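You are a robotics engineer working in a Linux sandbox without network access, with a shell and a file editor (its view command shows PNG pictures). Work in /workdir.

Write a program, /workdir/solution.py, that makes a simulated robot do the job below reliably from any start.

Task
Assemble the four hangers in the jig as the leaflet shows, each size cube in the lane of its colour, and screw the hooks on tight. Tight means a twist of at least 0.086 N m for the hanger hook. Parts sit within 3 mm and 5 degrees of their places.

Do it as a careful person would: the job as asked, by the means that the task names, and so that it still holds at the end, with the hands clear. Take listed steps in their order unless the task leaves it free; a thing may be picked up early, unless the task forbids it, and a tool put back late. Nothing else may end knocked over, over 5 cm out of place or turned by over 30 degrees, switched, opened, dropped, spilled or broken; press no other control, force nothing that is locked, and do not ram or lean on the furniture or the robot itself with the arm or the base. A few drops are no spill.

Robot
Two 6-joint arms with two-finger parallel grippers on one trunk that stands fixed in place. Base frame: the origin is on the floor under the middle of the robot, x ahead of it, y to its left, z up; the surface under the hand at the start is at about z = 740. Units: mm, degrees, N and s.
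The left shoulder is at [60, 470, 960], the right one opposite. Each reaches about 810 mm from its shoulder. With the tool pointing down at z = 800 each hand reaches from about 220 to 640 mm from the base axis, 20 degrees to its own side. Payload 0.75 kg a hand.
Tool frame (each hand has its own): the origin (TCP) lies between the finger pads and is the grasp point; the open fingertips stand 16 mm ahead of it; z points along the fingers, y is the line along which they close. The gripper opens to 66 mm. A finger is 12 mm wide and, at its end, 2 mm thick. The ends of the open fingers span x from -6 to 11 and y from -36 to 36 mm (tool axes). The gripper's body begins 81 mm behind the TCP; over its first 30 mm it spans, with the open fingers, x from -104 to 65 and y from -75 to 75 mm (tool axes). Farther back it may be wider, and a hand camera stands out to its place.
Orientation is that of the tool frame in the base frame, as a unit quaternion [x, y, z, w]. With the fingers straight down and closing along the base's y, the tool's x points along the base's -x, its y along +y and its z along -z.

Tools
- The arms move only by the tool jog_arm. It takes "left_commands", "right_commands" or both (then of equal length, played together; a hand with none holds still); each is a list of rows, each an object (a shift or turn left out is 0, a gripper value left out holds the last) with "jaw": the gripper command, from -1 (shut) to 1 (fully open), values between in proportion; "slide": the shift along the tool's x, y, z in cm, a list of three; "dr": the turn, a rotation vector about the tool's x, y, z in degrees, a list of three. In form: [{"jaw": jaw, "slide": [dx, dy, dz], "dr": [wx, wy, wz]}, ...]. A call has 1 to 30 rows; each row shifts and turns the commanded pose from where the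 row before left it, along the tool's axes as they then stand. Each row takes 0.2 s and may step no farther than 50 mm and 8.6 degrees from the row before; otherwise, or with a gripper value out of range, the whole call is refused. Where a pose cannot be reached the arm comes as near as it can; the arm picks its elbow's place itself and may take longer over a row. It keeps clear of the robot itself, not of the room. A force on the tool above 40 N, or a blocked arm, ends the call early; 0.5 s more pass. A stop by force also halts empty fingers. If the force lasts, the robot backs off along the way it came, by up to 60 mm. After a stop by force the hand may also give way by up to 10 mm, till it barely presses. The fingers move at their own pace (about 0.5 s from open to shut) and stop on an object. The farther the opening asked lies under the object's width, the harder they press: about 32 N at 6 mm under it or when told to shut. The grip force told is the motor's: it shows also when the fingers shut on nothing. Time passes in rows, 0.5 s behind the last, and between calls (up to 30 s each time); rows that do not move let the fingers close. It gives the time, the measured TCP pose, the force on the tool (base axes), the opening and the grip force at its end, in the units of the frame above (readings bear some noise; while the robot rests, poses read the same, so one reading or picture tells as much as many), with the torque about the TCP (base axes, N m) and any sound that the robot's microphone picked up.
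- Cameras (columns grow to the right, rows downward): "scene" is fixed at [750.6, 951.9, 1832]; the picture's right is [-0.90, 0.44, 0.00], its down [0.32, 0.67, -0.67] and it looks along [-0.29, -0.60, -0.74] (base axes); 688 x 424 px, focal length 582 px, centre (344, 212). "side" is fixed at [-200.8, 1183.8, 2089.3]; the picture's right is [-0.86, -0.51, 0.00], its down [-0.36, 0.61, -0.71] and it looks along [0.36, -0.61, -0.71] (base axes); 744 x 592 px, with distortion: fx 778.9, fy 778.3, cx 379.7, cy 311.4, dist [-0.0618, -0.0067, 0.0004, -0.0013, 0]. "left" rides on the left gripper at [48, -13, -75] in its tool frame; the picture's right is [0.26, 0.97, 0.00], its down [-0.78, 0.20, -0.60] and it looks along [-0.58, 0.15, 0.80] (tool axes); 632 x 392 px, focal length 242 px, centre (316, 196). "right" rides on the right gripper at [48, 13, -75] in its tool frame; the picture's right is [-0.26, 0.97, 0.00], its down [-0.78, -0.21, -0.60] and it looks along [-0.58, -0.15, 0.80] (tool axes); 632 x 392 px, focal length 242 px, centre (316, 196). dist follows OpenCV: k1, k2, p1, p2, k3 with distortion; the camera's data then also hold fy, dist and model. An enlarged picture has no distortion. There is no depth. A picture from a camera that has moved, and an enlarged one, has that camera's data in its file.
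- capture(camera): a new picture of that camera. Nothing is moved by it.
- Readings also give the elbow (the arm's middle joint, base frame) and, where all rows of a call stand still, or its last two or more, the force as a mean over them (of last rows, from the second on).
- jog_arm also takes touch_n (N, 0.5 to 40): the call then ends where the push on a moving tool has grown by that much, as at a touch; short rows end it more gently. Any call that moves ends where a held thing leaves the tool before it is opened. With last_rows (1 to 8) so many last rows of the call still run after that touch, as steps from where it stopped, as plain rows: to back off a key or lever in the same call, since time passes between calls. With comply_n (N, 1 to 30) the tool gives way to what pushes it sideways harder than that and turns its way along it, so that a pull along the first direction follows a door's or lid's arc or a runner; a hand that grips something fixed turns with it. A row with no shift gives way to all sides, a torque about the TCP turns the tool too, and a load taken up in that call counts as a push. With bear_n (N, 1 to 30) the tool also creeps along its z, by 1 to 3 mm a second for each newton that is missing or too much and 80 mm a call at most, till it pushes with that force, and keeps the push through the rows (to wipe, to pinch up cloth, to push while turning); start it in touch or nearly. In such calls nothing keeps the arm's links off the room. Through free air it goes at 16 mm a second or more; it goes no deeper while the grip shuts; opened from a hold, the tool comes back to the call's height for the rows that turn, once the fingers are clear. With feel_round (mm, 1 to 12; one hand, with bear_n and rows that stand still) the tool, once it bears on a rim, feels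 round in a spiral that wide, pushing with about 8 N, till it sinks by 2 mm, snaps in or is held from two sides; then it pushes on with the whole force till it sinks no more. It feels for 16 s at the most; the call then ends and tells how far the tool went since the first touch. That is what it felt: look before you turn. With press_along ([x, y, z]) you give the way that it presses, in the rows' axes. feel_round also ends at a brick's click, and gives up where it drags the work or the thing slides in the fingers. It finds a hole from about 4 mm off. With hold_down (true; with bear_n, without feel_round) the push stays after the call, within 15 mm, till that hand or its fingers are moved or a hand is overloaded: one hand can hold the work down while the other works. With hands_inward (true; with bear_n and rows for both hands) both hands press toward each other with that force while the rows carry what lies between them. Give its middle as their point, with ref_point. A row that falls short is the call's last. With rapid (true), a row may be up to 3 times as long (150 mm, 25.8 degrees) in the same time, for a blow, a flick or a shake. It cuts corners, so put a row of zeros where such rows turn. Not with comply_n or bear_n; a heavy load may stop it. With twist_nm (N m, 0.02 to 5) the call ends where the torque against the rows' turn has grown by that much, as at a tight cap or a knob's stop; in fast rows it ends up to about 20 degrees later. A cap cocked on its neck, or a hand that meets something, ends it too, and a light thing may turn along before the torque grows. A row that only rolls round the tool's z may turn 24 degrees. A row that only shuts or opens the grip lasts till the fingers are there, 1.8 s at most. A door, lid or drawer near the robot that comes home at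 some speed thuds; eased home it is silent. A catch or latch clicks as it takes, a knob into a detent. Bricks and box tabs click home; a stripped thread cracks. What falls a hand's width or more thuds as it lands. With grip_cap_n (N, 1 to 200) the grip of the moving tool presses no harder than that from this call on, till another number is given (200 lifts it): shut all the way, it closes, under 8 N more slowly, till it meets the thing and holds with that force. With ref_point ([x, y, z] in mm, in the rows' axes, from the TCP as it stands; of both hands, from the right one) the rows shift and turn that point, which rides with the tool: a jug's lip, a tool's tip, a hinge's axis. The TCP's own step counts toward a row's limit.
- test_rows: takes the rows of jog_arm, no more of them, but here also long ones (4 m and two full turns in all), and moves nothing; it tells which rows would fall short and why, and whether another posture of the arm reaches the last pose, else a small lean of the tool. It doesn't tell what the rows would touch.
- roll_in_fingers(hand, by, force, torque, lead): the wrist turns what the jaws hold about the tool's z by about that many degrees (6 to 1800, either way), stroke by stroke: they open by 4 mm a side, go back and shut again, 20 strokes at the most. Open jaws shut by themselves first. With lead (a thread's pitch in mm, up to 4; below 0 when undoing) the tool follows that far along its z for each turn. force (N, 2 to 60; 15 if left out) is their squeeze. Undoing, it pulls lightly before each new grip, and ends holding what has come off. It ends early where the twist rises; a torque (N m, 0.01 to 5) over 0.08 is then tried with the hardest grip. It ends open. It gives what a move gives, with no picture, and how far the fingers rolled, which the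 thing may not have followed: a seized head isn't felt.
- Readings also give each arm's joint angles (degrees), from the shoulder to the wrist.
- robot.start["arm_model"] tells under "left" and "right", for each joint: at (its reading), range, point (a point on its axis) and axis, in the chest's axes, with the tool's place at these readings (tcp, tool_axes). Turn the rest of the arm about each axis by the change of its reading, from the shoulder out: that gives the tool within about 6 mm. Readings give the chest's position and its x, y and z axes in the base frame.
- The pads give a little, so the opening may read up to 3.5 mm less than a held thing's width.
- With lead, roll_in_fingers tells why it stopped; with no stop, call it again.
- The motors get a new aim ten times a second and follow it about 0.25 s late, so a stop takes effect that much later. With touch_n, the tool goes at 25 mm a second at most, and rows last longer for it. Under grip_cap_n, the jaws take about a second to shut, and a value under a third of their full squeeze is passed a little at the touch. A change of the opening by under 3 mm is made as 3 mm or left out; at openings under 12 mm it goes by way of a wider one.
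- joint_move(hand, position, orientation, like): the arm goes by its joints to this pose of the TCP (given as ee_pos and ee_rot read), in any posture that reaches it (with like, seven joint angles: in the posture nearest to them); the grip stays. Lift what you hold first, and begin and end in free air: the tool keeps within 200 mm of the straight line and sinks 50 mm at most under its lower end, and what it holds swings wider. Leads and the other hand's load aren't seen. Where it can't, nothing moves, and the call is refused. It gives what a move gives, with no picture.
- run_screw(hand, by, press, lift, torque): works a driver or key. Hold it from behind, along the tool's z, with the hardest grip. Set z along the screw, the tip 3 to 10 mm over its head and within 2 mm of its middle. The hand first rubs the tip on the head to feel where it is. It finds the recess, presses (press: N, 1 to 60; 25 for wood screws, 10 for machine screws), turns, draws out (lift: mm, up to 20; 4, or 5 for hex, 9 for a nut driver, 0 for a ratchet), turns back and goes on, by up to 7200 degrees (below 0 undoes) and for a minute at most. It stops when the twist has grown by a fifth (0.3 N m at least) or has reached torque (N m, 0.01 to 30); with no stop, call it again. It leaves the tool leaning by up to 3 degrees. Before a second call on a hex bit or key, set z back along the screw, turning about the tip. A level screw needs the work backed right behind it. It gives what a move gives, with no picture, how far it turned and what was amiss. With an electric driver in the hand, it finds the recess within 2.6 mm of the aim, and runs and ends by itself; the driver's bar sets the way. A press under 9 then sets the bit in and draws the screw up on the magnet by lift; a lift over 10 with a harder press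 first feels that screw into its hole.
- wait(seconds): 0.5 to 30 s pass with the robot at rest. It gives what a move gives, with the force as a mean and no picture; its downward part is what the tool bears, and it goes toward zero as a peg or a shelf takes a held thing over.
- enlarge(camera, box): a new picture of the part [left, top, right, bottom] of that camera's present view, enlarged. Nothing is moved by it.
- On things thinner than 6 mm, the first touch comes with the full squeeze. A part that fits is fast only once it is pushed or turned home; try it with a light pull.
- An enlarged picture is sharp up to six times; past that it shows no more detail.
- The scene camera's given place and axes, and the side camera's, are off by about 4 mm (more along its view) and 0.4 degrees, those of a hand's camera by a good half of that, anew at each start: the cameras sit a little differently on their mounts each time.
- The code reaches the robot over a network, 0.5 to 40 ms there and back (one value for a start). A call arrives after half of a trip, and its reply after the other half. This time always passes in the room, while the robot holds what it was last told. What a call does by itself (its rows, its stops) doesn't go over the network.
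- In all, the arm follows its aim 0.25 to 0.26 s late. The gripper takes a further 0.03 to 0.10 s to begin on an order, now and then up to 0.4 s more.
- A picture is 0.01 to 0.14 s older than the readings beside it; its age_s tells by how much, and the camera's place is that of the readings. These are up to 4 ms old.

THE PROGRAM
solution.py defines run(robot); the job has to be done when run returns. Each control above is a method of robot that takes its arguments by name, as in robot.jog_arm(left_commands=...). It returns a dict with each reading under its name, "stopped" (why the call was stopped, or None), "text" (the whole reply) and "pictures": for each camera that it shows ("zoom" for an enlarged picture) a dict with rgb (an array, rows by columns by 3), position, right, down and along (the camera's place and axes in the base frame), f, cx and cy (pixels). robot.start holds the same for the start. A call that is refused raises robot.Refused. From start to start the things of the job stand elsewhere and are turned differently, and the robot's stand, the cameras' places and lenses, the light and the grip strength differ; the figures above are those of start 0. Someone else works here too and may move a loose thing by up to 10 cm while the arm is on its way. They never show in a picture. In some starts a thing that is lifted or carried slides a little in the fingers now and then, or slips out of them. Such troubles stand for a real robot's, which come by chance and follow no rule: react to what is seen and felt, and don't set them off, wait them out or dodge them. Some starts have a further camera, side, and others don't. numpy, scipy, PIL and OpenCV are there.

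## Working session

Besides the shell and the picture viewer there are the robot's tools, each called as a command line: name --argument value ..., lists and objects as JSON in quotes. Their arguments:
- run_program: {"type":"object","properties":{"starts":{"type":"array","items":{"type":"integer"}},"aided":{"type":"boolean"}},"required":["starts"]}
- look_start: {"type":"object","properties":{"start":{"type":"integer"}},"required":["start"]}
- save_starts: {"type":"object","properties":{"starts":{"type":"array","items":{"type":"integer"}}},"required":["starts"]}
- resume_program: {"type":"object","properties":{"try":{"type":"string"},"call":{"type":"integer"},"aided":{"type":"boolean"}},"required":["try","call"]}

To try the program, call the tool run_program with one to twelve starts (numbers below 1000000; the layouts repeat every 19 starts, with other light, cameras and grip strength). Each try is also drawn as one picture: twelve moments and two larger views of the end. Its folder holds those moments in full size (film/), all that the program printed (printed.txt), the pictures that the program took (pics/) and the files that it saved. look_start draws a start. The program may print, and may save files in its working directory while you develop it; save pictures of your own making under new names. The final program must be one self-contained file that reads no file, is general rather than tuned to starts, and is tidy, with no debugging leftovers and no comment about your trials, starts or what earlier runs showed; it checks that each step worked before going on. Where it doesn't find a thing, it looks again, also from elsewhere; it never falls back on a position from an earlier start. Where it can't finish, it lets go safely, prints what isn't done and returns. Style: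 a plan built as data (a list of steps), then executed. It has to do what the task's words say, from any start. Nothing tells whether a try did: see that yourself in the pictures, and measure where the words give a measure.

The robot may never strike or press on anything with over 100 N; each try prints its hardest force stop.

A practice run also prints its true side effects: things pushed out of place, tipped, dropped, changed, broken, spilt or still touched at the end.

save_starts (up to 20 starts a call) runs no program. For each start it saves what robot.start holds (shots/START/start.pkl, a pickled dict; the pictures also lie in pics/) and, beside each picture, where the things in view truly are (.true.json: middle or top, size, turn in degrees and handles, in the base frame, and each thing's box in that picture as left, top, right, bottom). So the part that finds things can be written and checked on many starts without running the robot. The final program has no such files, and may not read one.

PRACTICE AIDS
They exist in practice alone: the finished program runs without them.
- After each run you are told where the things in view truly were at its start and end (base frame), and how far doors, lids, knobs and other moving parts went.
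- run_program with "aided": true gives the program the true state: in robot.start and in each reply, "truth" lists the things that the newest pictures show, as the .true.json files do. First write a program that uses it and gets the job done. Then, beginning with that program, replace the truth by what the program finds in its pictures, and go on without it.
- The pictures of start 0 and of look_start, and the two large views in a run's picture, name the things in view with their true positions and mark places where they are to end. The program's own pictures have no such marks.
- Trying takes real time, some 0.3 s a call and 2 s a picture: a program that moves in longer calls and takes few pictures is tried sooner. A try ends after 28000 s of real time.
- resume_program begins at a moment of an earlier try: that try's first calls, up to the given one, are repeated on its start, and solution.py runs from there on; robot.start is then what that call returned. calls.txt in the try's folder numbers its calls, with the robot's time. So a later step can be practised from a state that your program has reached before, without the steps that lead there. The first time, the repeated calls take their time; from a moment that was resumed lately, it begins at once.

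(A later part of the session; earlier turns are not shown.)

run_program --starts '[1,4,11,12,14,15]' --aided true

```text
start 1: the program ran to its end; ended at 1170 s after 849 calls; force stops 0; side effects: none; picture: runs/036_start1/film.png
truly, at the start (base frame, mm): hanger jig middle [415.0, -20.0, 771.0], turned -90.0 degrees; hanger bar middle [385.0, 283.0, 799.0], turned -90.0 degrees; hanger yoke middle [385.0, -323.0, 781.0], turned -90.0 degrees; red size cube middle [341.0, 361.0, 760.0], turned -84.0 degrees; hanger bar middle [440.0, 283.0, 799.0], turned -90.0 degrees; hanger yoke middle [440.0, -323.0, 781.0], turned -90.0 degrees; yellow size cube middle [326.0, 310.0, 760.0], turned -126.0 degrees; hanger bar middle [495.0, 283.0, 799.0], turned -90.0 degrees; hanger yoke middle [495.0, -323.0, 781.0], turned -90.0 degrees; green size cube middle [287.0, 229.0, 760.0], turned -132.0 degrees; hanger bar middle [550.0, 283.0, 799.0], turned -90.0 degrees; hanger yoke middle [550.0, -323.0, 781.0], turned -90.0 degrees; blue size cube middle [344.0, 462.0, 748.0], turned 84.0 degrees; hanger hook middle [305.0, -225.0, 789.0], turned 0.0 degrees; hanger hook middle [305.0, -293.0, 789.0], turned 0.0 degrees; hanger hook middle [305.0, -361.0, 789.0], turned 0.0 degrees
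truly, at the end (base frame, mm): hanger jig middle [415.0, -20.0, 771.0], turned -90.0 degrees; hanger bar middle [310.0, -20.0, 813.0], turned -90.0 degrees; hanger yoke middle [380.0, -20.0, 807.0], turned -90.0 degrees; red size cube middle [390.0, 223.0, 760.0], turned -121.0 degrees; hanger bar middle [380.0, -20.0, 813.0], turned -90.0 degrees; hanger yoke middle [450.0, -20.0, 807.0], turned 90.0 degrees; yellow size cube middle [380.0, -19.0, 844.0], turned 89.0 degrees; hanger bar middle [450.0, -20.0, 813.0], turned -90.0 degrees; hanger yoke middle [520.0, -20.0, 807.0], turned 90.0 degrees; green size cube middle [451.0, -20.0, 844.0], turned -91.0 degrees; hanger bar middle [520.0, -20.0, 813.0], turned -90.0 degrees; hanger yoke middle [310.0, -20.0, 807.0], turned -90.0 degrees; blue size cube middle [520.0, -20.0, 844.0], turned 90.0 degrees; hanger hook middle [520.0, -20.0, 889.0], turned 151.0 degrees; hanger hook middle [450.0, -20.0, 889.0], turned 149.0 degrees; hanger hook middle [380.0, -19.0, 889.0], turned 146.0 degrees
  648  497 f267 TROUBLE cube_red the left arm was stopped: stopped in row 14 (left hand): the held thing left the tool; the commanded pose is now the measured one
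  656  505 f270 TROUBLE cube_red the cube slipped out of the fingers
  656  506 f270    DRAW IN [321.6  48.4 774.2]
  656  506 f270 TROUBLE cube_red the cube is out of reach
  656  507 f270    DRAW IN [321.6  48.4 774.2]
  656  507 f270 TROUBLE cube_red the cube is out of reach
FAILED cube_red
END t 1170.3 failed {'red'}

start 4: the program ran to its end; ended at 836 s after 617 calls; force stops 0; side effects: hg cube1 is still touched; picture: runs/036_start4/film.png
truly, at the start (base frame, mm): hanger jig middle [465.0, -20.0, 771.0], turned -90.0 degrees; hanger bar middle [435.0, 283.0, 799.0], turned -90.0 degrees; hanger yoke middle [435.0, -323.0, 781.0], turned -90.0 degrees; red size cube middle [371.0, 465.0, 748.0], turned 127.0 degrees; hanger bar middle [490.0, 283.0, 799.0], turned -90.0 degrees; hanger yoke middle [490.0, -323.0, 781.0], turned -90.0 degrees; yellow size cube middle [379.0, 268.0, 760.0], turned 72.0 degrees; hanger bar middle [545.0, 283.0, 799.0], turned -90.0 degrees; hanger yoke middle [545.0, -323.0, 781.0], turned -90.0 degrees; green size cube middle [404.0, 174.0, 760.0], turned -29.0 degrees; hanger bar middle [600.0, 283.0, 799.0], turned -90.0 degrees; hanger yoke middle [600.0, -323.0, 781.0], turned -90.0 degrees; blue size cube middle [286.0, 239.0, 748.0], turned 41.0 degrees; hanger hook middle [355.0, -225.0, 789.0], turned 0.0 degrees; hanger hook middle [355.0, -293.0, 789.0], turned 0.0 degrees; hanger hook middle [355.0, -361.0, 789.0], turned 0.0 degrees
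truly, at the end (base frame, mm): hanger jig middle [462.0, -24.0, 771.0], turned -89.0 degrees; hanger bar middle [497.0, -22.0, 813.0], turned -88.0 degrees; hanger yoke middle [567.0, -21.0, 807.0], turned 91.0 degrees; red size cube middle [371.0, 465.0, 748.0], turned 127.0 degrees; hanger bar middle [357.0, -26.0, 813.0], turned -89.0 degrees; hanger yoke middle [497.0, -23.0, 807.0], turned 91.0 degrees; yellow size cube middle [427.0, -65.0, 888.0], turned -89.0 degrees; hanger bar middle [427.0, -25.0, 813.0], turned -89.0 degrees; hanger yoke middle [427.0, -24.0, 807.0], turned 91.0 degrees; green size cube middle [497.0, -23.0, 844.0], turned -88.0 degrees; hanger bar middle [567.0, -21.0, 813.0], turned -89.0 degrees; hanger yoke middle [357.0, -26.0, 807.0], turned -89.0 degrees; blue size cube middle [568.0, -20.0, 844.0], turned -88.0 degrees; hanger hook middle [355.0, -225.0, 789.0], turned 0.0 degrees; hanger hook middle [355.0, -293.0, 789.0], turned 0.0 degrees; hanger hook middle [355.0, -361.0, 789.0], turned 0.0 degrees
  353  262 f156 TROUBLE bar_red the bar is not to be seen over the jig
  834  610 f322 TROUBLE cube_yellow the left arm does not reach
  834  612 f326 TROUBLE cube_yellow the left arm does not reach
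  834  614 f330 TROUBLE cube_yellow the left arm does not reach
  834  616 f334 TROUBLE cube_yellow the left arm does not reach
FAILED cube_yellow

start 11: the program ran to its end; ended at 1806 s after 1355 calls; force stops 0; side effects: none; picture: runs/036_start11/film.png
truly, at the start (base frame, mm): hanger jig middle [465.0, -20.0, 771.0], turned -90.0 degrees; hanger bar middle [435.0, 283.0, 799.0], turned -90.0 degrees; hanger yoke middle [435.0, -323.0, 781.0], turned -90.0 degrees; red size cube middle [310.0, 180.0, 760.0], turned -45.0 degrees; hanger bar middle [490.0, 283.0, 799.0], turned -90.0 degrees; hanger yoke middle [490.0, -323.0, 781.0], turned -90.0 degrees; yellow size cube middle [329.0, 325.0, 760.0], turned -43.0 degrees; hanger bar middle [545.0, 283.0, 799.0], turned -90.0 degrees; hanger yoke middle [545.0, -323.0, 781.0], turned -90.0 degrees; green size cube middle [372.0, 448.0, 748.0], turned 163.0 degrees; hanger bar middle [600.0, 283.0, 799.0], turned -90.0 degrees; hanger yoke middle [600.0, -323.0, 781.0], turned -90.0 degrees; blue size cube middle [313.0, 279.0, 760.0], turned 8.0 degrees; hanger hook middle [355.0, -225.0, 789.0], turned 0.0 degrees; hanger hook middle [355.0, -293.0, 789.0], turned 0.0 degrees; hanger hook middle [355.0, -361.0, 789.0], turned 0.0 degrees
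truly, at the end (base frame, mm): hanger jig middle [465.0, -20.0, 771.0], turned -90.0 degrees; hanger bar middle [500.0, -20.0, 813.0], turned -90.0 degrees; hanger yoke middle [430.0, -19.0, 807.0], turned 90.0 degrees; red size cube middle [361.0, -19.0, 844.0], turned -180.0 degrees; hanger bar middle [360.0, -19.0, 813.0], turned -90.0 degrees; hanger yoke middle [570.0, -20.0, 807.0], turned 90.0 degrees; yellow size cube middle [430.0, -19.0, 844.0], turned 89.0 degrees; hanger bar middle [430.0, -19.0, 813.0], turned -90.0 degrees; hanger yoke middle [500.0, -20.0, 807.0], turned 90.0 degrees; green size cube middle [500.0, -21.0, 844.0], turned 177.0 degrees; hanger bar middle [570.0, -20.0, 813.0], turned -90.0 degrees; hanger yoke middle [360.0, -19.0, 807.0], turned -90.0 degrees; blue size cube middle [571.0, -20.0, 844.0], turned -179.0 degrees; hanger hook middle [570.0, -20.0, 889.0], turned -9.0 degrees; hanger hook middle [360.0, -19.0, 889.0], turned -118.0 degrees; hanger hook middle [430.0, -19.0, 889.0], turned 150.0 degrees
  234  170 f113 TROUBLE bar_green the bar is not to be seen over the jig
  351  272 f163    STUCK
 1363 1028 f421 TROUBLE hook_yellow the hook does not go into its place
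 1630 1230 f484 TROUBLE hook_red the hook does not go into its place
END t 1806.4 failed set()

start 12: the program ran to its end; ended at 1295 s after 932 calls; force stops 0; side effects: none; picture: runs/036_start12/film.png
truly, at the start (base frame, mm): hanger jig middle [415.0, 30.0, 771.0], turned -90.0 degrees; hanger bar middle [385.0, 333.0, 799.0], turned -90.0 degrees; hanger yoke middle [385.0, -273.0, 781.0], turned -90.0 degrees; red size cube middle [608.0, 376.0, 748.0], turned -35.0 degrees; hanger bar middle [440.0, 333.0, 799.0], turned -90.0 degrees; hanger yoke middle [440.0, -273.0, 781.0], turned -90.0 degrees; yellow size cube middle [234.0, 322.0, 748.0], turned 94.0 degrees; hanger bar middle [495.0, 333.0, 799.0], turned -90.0 degrees; hanger yoke middle [495.0, -273.0, 781.0], turned -90.0 degrees; green size cube middle [642.0, 305.0, 748.0], turned 90.0 degrees; hanger bar middle [550.0, 333.0, 799.0], turned -90.0 degrees; hanger yoke middle [550.0, -273.0, 781.0], turned -90.0 degrees; blue size cube middle [328.0, 378.0, 760.0], turned -112.0 degrees; hanger hook middle [305.0, -175.0, 789.0], turned 0.0 degrees; hanger hook middle [305.0, -243.0, 789.0], turned 0.0 degrees; hanger hook middle [305.0, -311.0, 789.0], turned 0.0 degrees
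truly, at the end (base frame, mm): hanger jig middle [415.0, 30.0, 771.0], turned -90.0 degrees; hanger bar middle [380.0, 31.0, 813.0], turned -90.0 degrees; hanger yoke middle [450.0, 30.0, 807.0], turned 90.0 degrees; red size cube middle [310.0, 31.0, 844.0], turned -88.0 degrees; hanger bar middle [310.0, 31.0, 813.0], turned -90.0 degrees; hanger yoke middle [520.0, 30.0, 807.0], turned 90.0 degrees; yellow size cube middle [381.0, 31.0, 844.0], turned 179.0 degrees; hanger bar middle [450.0, 30.0, 813.0], turned -90.0 degrees; hanger yoke middle [310.0, 31.0, 807.0], turned -90.0 degrees; green size cube middle [642.0, 305.0, 748.0], turned 90.0 degrees; hanger bar middle [520.0, 30.0, 813.0], turned -90.0 degrees; hanger yoke middle [380.0, 31.0, 807.0], turned 90.0 degrees; blue size cube middle [520.0, 31.0, 844.0], turned -178.0 degrees; hanger hook middle [520.0, 30.0, 889.0], turned 178.0 degrees; hanger hook middle [305.0, -243.0, 789.0], turned 0.0 degrees; hanger hook middle [380.0, 31.0, 889.0], turned -137.0 degrees
  593  442 f234 TROUBLE cube_green no clear way for the left arm
  596  444 f234 TROUBLE cube_green no clear way for the left arm
  599  446 f234 TROUBLE cube_green no clear way for the left arm
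  601  448 f234 TROUBLE cube_green no clear way for the left arm
FAILED cube_green
  622  461 f240 TROUBLE cube_yellow the cube has slid in the fingers
  646  480 f251 TROUBLE cube_yellow the cube has slid in the fingers
END t 1294.7 failed {'green'}

start 14: the program ran to its end; ended at 1456 s after 1043 calls; force stops 0; side effects: none; picture: runs/036_start14/film.png
truly, at the start (base frame, mm): hanger jig middle [426.0, -94.0, 771.0], turned 90.0 degrees; hanger bar middle [385.0, 183.0, 799.0], turned -90.0 degrees; hanger yoke middle [385.0, -423.0, 781.0], turned -90.0 degrees; red size cube middle [264.0, 369.0, 748.0], turned -176.0 degrees; hanger bar middle [440.0, 183.0, 799.0], turned -90.0 degrees; hanger yoke middle [440.0, -423.0, 781.0], turned -90.0 degrees; yellow size cube middle [338.0, 335.0, 748.0], turned -160.0 degrees; hanger bar middle [495.0, 183.0, 799.0], turned -90.0 degrees; hanger yoke middle [495.0, -423.0, 781.0], turned -90.0 degrees; green size cube middle [236.0, 162.0, 748.0], turned 30.0 degrees; hanger bar middle [550.0, 183.0, 799.0], turned -90.0 degrees; hanger yoke middle [550.0, -423.0, 781.0], turned -90.0 degrees; blue size cube middle [604.0, 254.0, 748.0], turned -112.0 degrees; hanger hook middle [305.0, -325.0, 789.0], turned 0.0 degrees; hanger hook middle [305.0, -393.0, 789.0], turned 0.0 degrees; hanger hook middle [305.0, -461.0, 789.0], turned 0.0 degrees
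truly, at the end (base frame, mm): hanger jig middle [426.0, -94.0, 771.0], turned 90.0 degrees; hanger bar middle [391.0, -94.0, 813.0], turned -90.0 degrees; hanger yoke middle [531.0, -93.0, 807.0], turned 90.0 degrees; red size cube middle [531.0, -92.0, 844.0], turned -179.0 degrees; hanger bar middle [531.0, -93.0, 813.0], turned -90.0 degrees; hanger yoke middle [461.0, -93.0, 807.0], turned -90.0 degrees; yellow size cube middle [462.0, -94.0, 844.0], turned -179.0 degrees; hanger bar middle [321.0, -94.0, 813.0], turned -90.0 degrees; hanger yoke middle [391.0, -94.0, 807.0], turned 90.0 degrees; green size cube middle [391.0, -94.0, 844.0], turned 91.0 degrees; hanger bar middle [461.0, -93.0, 813.0], turned -90.0 degrees; hanger yoke middle [321.0, -94.0, 807.0], turned -90.0 degrees; blue size cube middle [321.0, -95.0, 844.0], turned 177.0 degrees; hanger hook middle [531.0, -93.0, 889.0], turned 140.0 degrees; hanger hook middle [461.0, -93.0, 889.0], turned 135.0 degrees; hanger hook middle [321.0, -94.0, 889.0], turned 132.0 degrees
  444  345 f184 TROUBLE yoke_green the right arm was stopped: stopped in row 5 (right hand): the held thing left the tool; the commanded pose is now the measured one
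  451  352 f185 TROUBLE yoke_green the yoke slipped out of the fingers
END t 1455.6 failed set()

start 15: the program ran to its end; ended at 849 s after 680 calls; force stops 0; side effects: hg cube1 is still touched; picture: runs/036_start15/film.png
truly, at the start (base frame, mm): hanger jig middle [465.0, -20.0, 771.0], turned -90.0 degrees; hanger bar middle [435.0, 283.0, 799.0], turned -90.0 degrees; hanger yoke middle [435.0, -323.0, 781.0], turned -90.0 degrees; red size cube middle [361.0, 175.0, 760.0], turned -149.0 degrees; hanger bar middle [490.0, 283.0, 799.0], turned -90.0 degrees; hanger yoke middle [490.0, -323.0, 781.0], turned -90.0 degrees; yellow size cube middle [403.0, 326.0, 760.0], turned 68.0 degrees; hanger bar middle [545.0, 283.0, 799.0], turned -90.0 degrees; hanger yoke middle [545.0, -323.0, 781.0], turned -90.0 degrees; green size cube middle [386.0, 376.0, 760.0], turned -6.0 degrees; hanger bar middle [600.0, 283.0, 799.0], turned -90.0 degrees; hanger yoke middle [600.0, -323.0, 781.0], turned -90.0 degrees; blue size cube middle [322.0, 174.0, 760.0], turned 28.0 degrees; hanger hook middle [355.0, -225.0, 789.0], turned 0.0 degrees; hanger hook middle [355.0, -293.0, 789.0], turned 0.0 degrees; hanger hook middle [355.0, -361.0, 789.0], turned 0.0 degrees
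truly, at the end (base frame, mm): hanger jig middle [466.0, -19.0, 771.0], turned -90.0 degrees; hanger bar middle [360.0, -19.0, 813.0], turned -90.0 degrees; hanger yoke middle [501.0, -19.0, 807.0], turned 90.0 degrees; red size cube middle [361.0, 175.0, 760.0], turned -149.0 degrees; hanger bar middle [571.0, -19.0, 813.0], turned -90.0 degrees; hanger yoke middle [571.0, -19.0, 807.0], turned 90.0 degrees; yellow size cube middle [443.0, -52.0, 892.0], turned 89.0 degrees; hanger bar middle [431.0, -19.0, 813.0], turned -90.0 degrees; hanger yoke middle [431.0, -19.0, 807.0], turned 90.0 degrees; green size cube middle [501.0, -18.0, 844.0], turned -1.0 degrees; hanger bar middle [501.0, -19.0, 813.0], turned -90.0 degrees; hanger yoke middle [361.0, -19.0, 807.0], turned -90.0 degrees; blue size cube middle [572.0, -19.0, 844.0], turned -89.0 degrees; hanger hook middle [355.0, -225.0, 789.0], turned 0.0 degrees; hanger hook middle [355.0, -293.0, 789.0], turned 0.0 degrees; hanger hook middle [355.0, -361.0, 789.0], turned 0.0 degrees
  359  288 f188    STUCK
  606  486 f287    STUCK
  848  673 f384 TROUBLE cube_yellow the left arm does not reach
  848  675 f388 TROUBLE cube_yellow the left arm does not reach
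  848  677 f392 TROUBLE cube_yellow the left arm does not reach
  848  679 f396 TROUBLE cube_yellow the left arm does not reach
FAILED cube_yellow
```

```bash
cd /workdir && cat src/10_geom.py src/20_arm.py src/50_cell.py
```

```text
import math
from dataclasses import dataclass
from functools import lru_cache
from itertools import islice, product

import cv2
import numpy as np
from scipy.optimize import least_squares
from scipy.spatial.transform import Rotation

RAD = math.pi / 180
UP = np.array([0.0, 0.0, 1.0])


class Trouble(Exception):
    """A step did not work out; it may be tried again."""


# ---------------------------------------------------------------- geometry

def rot_x(a):
    c, s = math.cos(a), math.sin(a)
    return np.array([[1, 0, 0], [0, c, -s], [0, s, c]])


def rot_y(a):
    c, s = math.cos(a), math.sin(a)
    return np.array([[c, 0, s], [0, 1, 0], [-s, 0, c]])


def rot_z(a):
    c, s = math.cos(a), math.sin(a)
    return np.array([[c, -s, 0], [s, c, 0], [0, 0, 1]])


def rot_of(vector):
    return cv2.Rodrigues(np.asarray(vector, float))[0]


def rotvec(R):
    return Rotation.from_matrix(R).as_rotvec()


def pose(R=None, p=(0, 0, 0)):
    T = np.eye(4)
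    if R is not None:
        T[:3, :3] = R
    T[:3, 3] = p
    return T


def flat_pose(p, yaw):
    return pose(rot_z(yaw), p)


def inv(T):
    return pose(T[:3, :3].T, -T[:3, :3].T @ T[:3, 3])


def apply(T, points):
    return np.asarray(points, float) @ T[:3, :3].T + T[:3, 3]


def shifted(T, d):
    """T moved by d, in the axes of the frame that T is given in."""
    return pose(T[:3, :3], T[:3, 3] + d)


def raised(T, dz):
    return shifted(T, dz * UP)


def nudged(T, x):
    """T moved by x[:3] and turned by x[3:] about its own origin, in its own axes."""
    return T @ pose(rot_of(x[3:6]), x[:3])


def turned_about(T, point, angle):
    """T turned about the vertical through the point."""
    R = rot_z(angle)
    return pose(R, point - R @ point) @ T


def between(A, B, s):
    turn = rotvec(A[:3, :3].T @ B[:3, :3])
    return pose(A[:3, :3] @ rot_of(s * turn), (1 - s) * A[:3, 3] + s * B[:3, 3])


def gap(A, B):
    """Distance and angle between two poses."""
    return np.linalg.norm(A[:3, 3] - B[:3, 3]), np.linalg.norm(rotvec(A[:3, :3].T @ B[:3, :3]))


def yaw_of(T):
    return math.atan2(T[1, 0], T[0, 0])


def wrap(a, period=2 * math.pi):
    return (a + period / 2) % period - period / 2


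def unit(v):
    return v / (np.linalg.norm(v, axis=-1, keepdims=True) + 1e-12)


def swing(a, b):
    """The least rotation that takes direction a to direction b."""
    return rot_of(unit(np.cross(a, b)) * math.acos(np.clip(unit(a) @ unit(b), -1, 1)))


def ramp(value, low, high):
    return np.clip((value - low) / (high - low), 0, 1)


def spins(count):
    return [pose(rot_z(2 * math.pi * k / count)) for k in range(count)]


def degrees(first, last, step):
    return np.arange(first, last + 0.1, step) * RAD


def hand_axes(heading, tilt, roll=0.0):
    """Fingers down, then tilted to point towards the heading. The camera is on the low side."""
    return rot_z(heading) @ rot_y(math.pi - tilt) @ rot_z(roll)


def slopes(function, x):
    here = function(x)
    return np.array([function(x + d) - here for d in np.eye(len(x)) * 1e-6]).T / 1e-6


def camera_pose(picture):
    axes = np.array([picture['right'], picture['down'], picture['along']]).T
    return pose(Rotation.from_matrix(axes).as_matrix(), picture['position'])


def eased(steps):
    """Shares of a way, for a move of about that many full steps that starts and ends gently."""
    count = 1 + int(1.5 * steps)
    return (1 - np.cos(np.arange(1, count + 1) * math.pi / count)) / 2


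# ---------------------------------------------------------------- the arms

class Arm:
    """One arm. Joint vectors are readings; poses are true ones, as far as the arm is calibrated."""

    JOINTS = [0, 1, 3, 4, 5, 6]
    LEAST_KNEE = 24 * RAD
    LEAST_WRIST = 12 * RAD

    def __init__(self, robot, side):
        self.robot, self.side = robot, side
        model = robot.start['arm_model'][side]
        points = np.array(model['point'])[self.JOINTS]
        upper = points[2] - points[1]
        self.sense = model['axis'][0][2]
        self.shoulder = points[1] + np.round(robot.start['chest position'])
        self.upper = np.linalg.norm(upper)
        self.bend = math.atan2((rot_z(self.sense * model['at'][0] * RAD).T @ upper)[0], upper[2]) - model['at'][1] * RAD
        self.fore = np.linalg.norm(points[4] - points[2])
        self.fore_points = np.concatenate([ring(42, z, 8) for z in np.linspace(0, self.fore + 30, 12)])
        self.hand = np.linalg.norm(model['tcp'] - points[4])
        self.limits = np.array(model['range'])[self.JOINTS] * RAD + np.array([5, -5]) * RAD
        self.limits[1, 1] += 3.5 * RAD
        self.limits[2, 0], self.limits[4, 0] = self.LEAST_KNEE, self.LEAST_WRIST
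        self.errors = np.zeros(15)      # of the joints' zeros (6), the shoulder's place (3), the camera's mount (6)
        self.note(robot.start)
        self.whole_view = robot.start['pictures'][side]
        self.mount = inv(self.links(self.q)[2]) @ camera_pose(self.whole_view)
        self.aim = self.q - self.slack(self.q)[0]       # what the motors were last told
        self.wish = self.q.copy()                       # where that was meant to bring the joints
        self.drift = np.zeros(6)
        self.load = None                                # the part in the fingers
        self.slipped = False
        self.grasp = self.hold = np.eye(4)              # its pose in the tool frame: when it was taken, and now

    def links(self, q):
        """Elbow, wrist and tool pose of the ideal arm."""
        base = rot_z(self.sense * q[0])
        elbow = self.shoulder + base @ rot_y(q[1] + self.bend)[:, 2] * self.upper
        fore = base @ rot_y(q[1] + q[2])
        wrist = elbow + fore[:, 2] * self.fore
        R = fore @ rot_z(self.sense * q[3]) @ rot_y(q[4]) @ rot_z(self.sense * q[5])
        return elbow, wrist, pose(R, wrist + R[:, 2] * self.hand)

    def tool(self, q, errors=None):
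        errors = self.errors if errors is None else errors
        return shifted(self.links(q + errors[:6])[2], errors[6:9])

    @property
    def tcp(self):
        return self.tool(self.q)

    @property
    def lens(self):
        """The hand camera's pose in the tool frame."""
        return nudged(self.mount, self.errors[9:])

    def joints(self, T):
        """The readings at which the tool truly has this pose, or None if it is out of range."""
        w = T[:3, 3] - T[:3, 2] * self.hand - self.shoulder - self.errors[6:9]
        c = (w @ w - self.upper ** 2 - self.fore ** 2) / (2 * self.upper * self.fore)
        if abs(c) > 1:
            return None
        knee, heading = math.acos(c), math.atan2(w[1], w[0])
        lift = (math.atan2(math.hypot(w[0], w[1]), w[2])
                - math.atan2(self.fore * math.sin(knee), self.upper + self.fore * c))
        M = (rot_z(heading) @ rot_y(lift + knee)).T @ T[:3, :3]
        q = np.array([self.sense * heading, lift - self.bend, knee + self.bend,
                      self.sense * math.atan2(M[1, 2], M[0, 2]), math.acos(min(1.0, M[2, 2])),
                      self.sense * math.atan2(M[2, 1], -M[2, 0])]) - self.errors[:6]
        return q if np.all((q > self.limits[:, 0]) & (q < self.limits[:, 1])) else None

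    def posture(self, T):
        q = self.joints(T)
        if q is None:
            raise Trouble(f'the {self.side} arm does not reach')
        return q

    def bearing(self, point):
        return math.atan2(point[1] - self.shoulder[1], point[0] - self.shoulder[0])

    def slack(self, q):
        """How far the joints sag from their aim, and how far friction makes them trail it."""
        lever = math.sin(q[1] + self.bend) + 0.6 * math.sin(q[1] + q[2])
        return (np.array([0, lever, 0.35, 0, 0.1, 0]) * RAD,
                np.array([0.17, 0.25 + 0.52 * lever, 0.38, 0.05, 0.08, 0]) * RAD)

    def note(self, reply):
        """Takes in a reply. The rounded joint angles are sharpened with the tool's and the elbow's readings."""
        read = {key[len(self.side) + 1:]: value for key, value in reply.items() if key.startswith(self.side)}
        rough = np.array(read['joint angles'])[self.JOINTS] * RAD
        axes = Rotation.from_quat(read['ee_rot']).as_matrix()

        def misfit(q):
            elbow, _, T = self.links(q)
            return np.r_[(q - rough) / (0.04 * RAD), (T[:3, 3] - read['ee_pos']) / 0.06,
                         (elbow - read['elbow']) / 0.15, rotvec(axes.T @ T[:3, :3]) / (0.05 * RAD)]

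        self.q = rough - np.linalg.lstsq(slopes(misfit, rough), misfit(rough), rcond=None)[0]
        self.opening = read['finger_gap']
        self.force, self.moment = np.array(read['ft_force']), np.array(read['moment'])

    def rows(self, path):
        """Rows that take the joints along the path, with sag and friction allowed for."""
        rows = []
        for q in path:
            sag, friction = self.slack(q)
            aim = q - sag + friction * np.clip((q - self.wish) / (0.04 * RAD), -1, 1) - self.drift
            length, angle = gap(self.links(self.aim)[2], self.links(aim)[2])
            for step in np.linspace(self.aim, aim, 2 + int(max(length / 45, angle / (8 * RAD))))[1:]:
                move = inv(self.links(self.aim)[2]) @ self.links(step)[2]
                rows.append({'slide': (move[:3, 3] / 10).tolist(), 'dr': (rotvec(move[:3, :3]) / RAD).tolist()})
                self.aim = step
            self.wish = np.array(q)
        return rows

    def play(self, rows, **options):
        for first in range(0, len(rows), 30):
            reply = self.robot.jog_arm(**{self.side + '_commands': rows[first:first + 30]}, **options)
            self.note(reply)
            if reply['stopped']:
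                self.aim, self.wish = self.q - self.slack(self.q)[0], self.q.copy()
                self.slipped = 'left the tool' in reply['stopped']
                raise Trouble(f"the {self.side} arm was stopped: {reply['stopped']}")

    def follow(self, path, learn=0.0, rest=0):
        """Moves along the path. In free air, a share of the miss is learnt for the next move."""
        self.wish = self.q.copy()
        self.play(self.rows(path) + [{}] * rest)
        self.drift += learn * (self.q - self.wish)

    def travel(self, path):
        self.drift[:] = 0
        self.follow(path, rest=2)

    def straight(self, start, goal, step=10.0):
        length, angle = gap(start, goal)
        return [self.posture(between(start, goal, share)) for share in eased(max(length / step, angle / (5 * RAD)))]

    def glide(self, goal, step=10.0, learn=0.0, rest=0):
        self.follow(self.straight(self.tcp, goal, step), learn, rest)

    def settle(self, goal, within=0.6, point=(0, 0, 0)):
        """Homes in on the goal, in free air, till a point of the tool frame is that near its place sideways."""
        for _ in range(4):
            self.glide(goal, learn=0.3)
            miss = apply(self.tcp, point) - apply(goal, point)
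            if np.linalg.norm(miss[:2]) < within and abs(miss[2]) < 2 * within:
                break

    def spin(self, angles, **options):
        """Rolls the last joint alone, by one angle a row. Tells whether it got there without a stop."""
        reply = self.robot.jog_arm(**{self.side + '_commands': [{'dr': [0, 0, a / RAD]} for a in angles]}, **options)
        self.note(reply)
        self.aim[5] += self.sense * sum(angles)
        if reply['stopped']:
            self.aim = self.q - self.slack(self.q)[0]
        return not reply['stopped']

    @property
    def twist(self):
        """The torque against a roll that does up a screw."""
        return -self.moment @ self.tcp[:3, 2]

    def jaws(self, opening, **options):
        self.play([{'jaw': float(np.clip(opening / 33 - 1, -1, 1))}], **options)

    def lifted(self, q, rise):
        """The joints for a hand that much higher, drawn in as far as the reach demands."""
        T = raised(self.tool(q), rise)
        inward = -rot_z(self.bearing(T[:3, 3] - T[:3, 2] * self.hand))[:, 0]
        options = (self.joints(shifted(T, back * inward)) for back in range(0, 200, 10))
        return next((option for option in options if option is not None), None)

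    def strain(self, q):
        """How awkward a posture is: zero in mid range, growing towards the limits and the stretched arm."""
        room = np.minimum(q - self.limits[:, 0], self.limits[:, 1] - q) / RAD
        return float((np.maximum(1 - room / [10, 12, 24, 50, 20, 25], 0) ** 2).sum())

    def points(self, T, opening=None):
        """Points on the hand at pose T: as it is, with what it holds; or else empty and that far open."""
        points = hand_points(round(self.opening if opening is None else opening))
        if opening is None and self.load:
            points = np.r_[points, apply(self.hold, part_points(self.load.kind))]
        return apply(T, points)

    def forearm(self, q):
        """A frame at the elbow, with its z towards the wrist."""
        elbow, wrist, _ = self.links(q + self.errors[:6])
        return pose(swing(UP, wrist - elbow), elbow + self.errors[6:9])

    def bulk(self, q):
        """Points on the forearm, the hand and what it holds."""
        return np.r_[apply(self.forearm(q), self.fore_points), self.points(self.tool(q))]

    def fingers(self, T):
        return fixture(T, *finger_pieces(self.opening + 1.5 * bool(self.load)))

    def body(self):
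        """The forearm and the hand as they stand."""
        return [fixture(self.forearm(self.q), box((-42, 42), (-42, 42), (0, self.fore + 40))), self.fingers(self.tcp),
                fixture(self.tcp, *[box(*spans) for spans in HAND_BOXES])]

    def carried(self):
        return [Thing(self.load.kind, self.tcp @ self.hold)] if self.load else []

    def reset_aim(self):
        """Tells the motors their aim outright, which rows alone cannot. Only in free air."""
        self.aim, self.drift = self.q - self.slack(self.q)[0], np.zeros(6)
        T = self.links(self.aim)[2]
        self.note(self.robot.joint_move(hand=self.side, position=T[:3, 3].tolist(),
                                        orientation=Rotation.from_matrix(T[:3, :3]).as_quat().tolist()))


# ---------------------------------------------------------------- the workplace

class Cell:
    """What is known of the workplace, and moves that keep clear of it."""

    def __init__(self, robot):
        self.robot = robot
        self.left, self.right = self.arms = [Arm(robot, 'left'), Arm(robot, 'right')]
        self.things = [fixture(np.eye(4), box((0, 1200), (-900, 900), (0, TABLE_Z)),
                               box((-200, 182), (-610, 610), (0, 838)))]
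        self.unknown = fixture(np.eye(4), box((0, 1200), (-900, 900), (0, 850)), box((660, 1200), (-420, 220), (0, 1000)))
        self.things.append(self.unknown)
        self.jig = self.bench = None
        self.hangers = {colour: {} for colour in COLOURS}       # the parts that are in place, by kind

    def mounted(self):
        return [part for hanger in self.hangers.values() for part in hanger.values()]

    def move_jig(self, T):
        """Takes note that the jig, and what it holds, is at another place."""
        shift = flat_pose((*T[:2, 3], FLOOR_Z), yaw_of(T)) @ inv(self.jig.pose)
        for thing in [self.jig] + self.mounted():
            thing.pose = shift @ thing.pose

    def ground(self, places):
        """The places, set down on the table, the tray or the jig's floor."""
        heights = np.full(len(places), TABLE_Z if self.bench else TRAY_Z)
        for thing, top in ((self.bench, TRAY_Z), (self.jig, FLOOR_Z)):
            if thing:
                corners, local = thing.pieces[0].corners, apply(inv(thing.pose), places)
                heights[((local > corners.min(0) - 4) & (local < corners.max(0) + 4))[:, :2].all(1)] = top
        return np.c_[places[:, :2], heights]

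    def rested(self, part):
        """The part's pose, with its lowest point on the ground if it is near it."""
        rise = self.ground(part.place[None])[0, 2] - apply(part.pose, part_points(part.kind))[:, 2].min()
        return raised(part.pose, rise * (abs(rise) < 4))

    def other(self, arm):
        return self.right if arm is self.left else self.left

    def scenery(self, *but):
        return Obstacles([thing for thing in self.things if thing not in but])

    def around(self, arm, *but):
        """Everything that the arm may hit, the other arm included."""
        other = self.other(arm)
        return [thing for thing in self.things if thing not in (arm.load, other.load, *but)] + other.body() + (
            [] if other.load in but else other.carried())

    def obstacles(self, arm, *but):
        return Obstacles(self.around(arm, *but))

    def detours(self, arm, goal):
        """Lists of postures on the way to the goal: ever higher arches, then ever wider swerves."""
        ends = [(q, arm.tool(q)[2, 3]) for q in (arm.q, goal)]
        for rise in (0, 30, 60, 100, 150, 200, 250, 310):
            top = min(z for _, z in ends) + rise
            via = [arm.lifted(q, top - z) for q, z in ends if top > z]
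            if all(q is not None for q in via):
                yield via
        random = np.random.default_rng(0)
        for spread in np.linspace(8, 30, 150) * RAD:
            swerve, rise = random.normal(size=6) * spread, random.uniform(20, 120)
            first, last = (arm.lifted(q, rise) for q, _ in ends)
            if first is not None and last is not None:
                yield [first, np.clip((first + last) / 2 + swerve, *arm.limits.T), last]

    def route(self, arm, goal):
        """The most direct way to the goal that keeps clear of everything, as joint vectors."""
        room = self.obstacles(arm)
        ends = [(arm.tool(q), room.clearance(arm.bulk(q))) for q in (arm.q, goal)]

        def clear(q):
            margin = min([26] + [0.8 * tight - 1 + 0.2 * gap(arm.tool(q), T)[0] for T, tight in ends])
            return room.clearance(arm.bulk(q), 27) > margin

        for via in self.detours(arm, goal):
            path = []
            for a, b in zip([arm.q] + via, via + [goal]):
                length, angle = gap(arm.tool(a), arm.tool(b))
                path += [a + share * (b - a) for share in eased(max(length / 36, angle / (7 * RAD), abs(b - a).max() / (9 * RAD)))]
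            if all(map(clear, via + path + [(a + b) / 2 for a, b in zip([arm.q] + path, path)])):
                return path
        raise Trouble(f'no clear way for the {arm.side} arm')

    def travel(self, arm, goal):
        arm.travel(self.route(arm, goal))

    def park(self, arm):
        side = np.sign(arm.shoulder[1])
        T = pose(hand_axes(0, 0), (arm.shoulder[0] + 260, arm.shoulder[1] - 30 * side, 1030))
        if gap(arm.tcp, T)[0] > 20:
            self.travel(arm, arm.posture(T))

    def make_room(self, arm):
        self.park(self.other(arm))

    def free_views(self, arm, postures, margin=30):
        room = self.obstacles(arm)
        return [q for q in postures if arm.strain(q) < 0.7 and room.clearance(arm.bulk(q), margin) >= margin]

    def find_jig(self, arm):
        """Looks round from above till the empty jig is seen."""
        for heading, reach in product((50, 35, 65), (470, 380)):
            R = hand_axes(-np.sign(arm.shoulder[1]) * heading * RAD, 10 * RAD)
            self.travel(arm, arm.joints(pose(R, (arm.shoulder + reach * unit(-R[:, 0] * (1, 1, 0))) * (1, 1, 0) + 990 * UP)))
            view = look(arm)
            found = measure_empty_jig(view)
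            if found:
                return sighting(arm, view, *found), found[0]
        raise Trouble('the jig is not to be seen')

    def calibrate(self):
        """Finds the jig, and from pictures of it how the hands truly stand at given readings."""
        self.jig = self.jig or Thing('jig', np.eye(4))
        sightings = []
        for arm in self.arms:
            self.park(arm)
            arm.reset_aim()
        for arm in reversed(self.arms):
            first, rough = self.find_jig(arm)
            own = [first]
            jig = adjust(own, rough)[0]
            options = self.free_views(arm, viewpoints(arm, apply(jig, (0, 25, 0)), (-40, -20, 0, 20, 40), (10, 22, 34, 46),
                                                      (-50, -25, 0, 25, 50), (240, 310)), 25)
            visited = [arm.q]
            while len(own) < 8 and len(visited) < 15:
                spread = np.array([min(np.linalg.norm(q - old) for old in visited) for q in options])
                near = np.array([np.linalg.norm(q - arm.q) for q in options])
                visited.append(options[int(np.argmax(spread - 0.35 * near))])
                self.travel(arm, visited[-1])
                view = look(arm)
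                found = measure_empty_jig(view)
                if found:
                    own.append(sighting(arm, view, *found))
                    jig = adjust(own, jig)[0]
            self.park(arm)
            sightings += own
        self.jig.pose, misfits = adjust(sightings, jig)
        log('misfits', misfits.round(1))
        self.things.append(self.jig)
```

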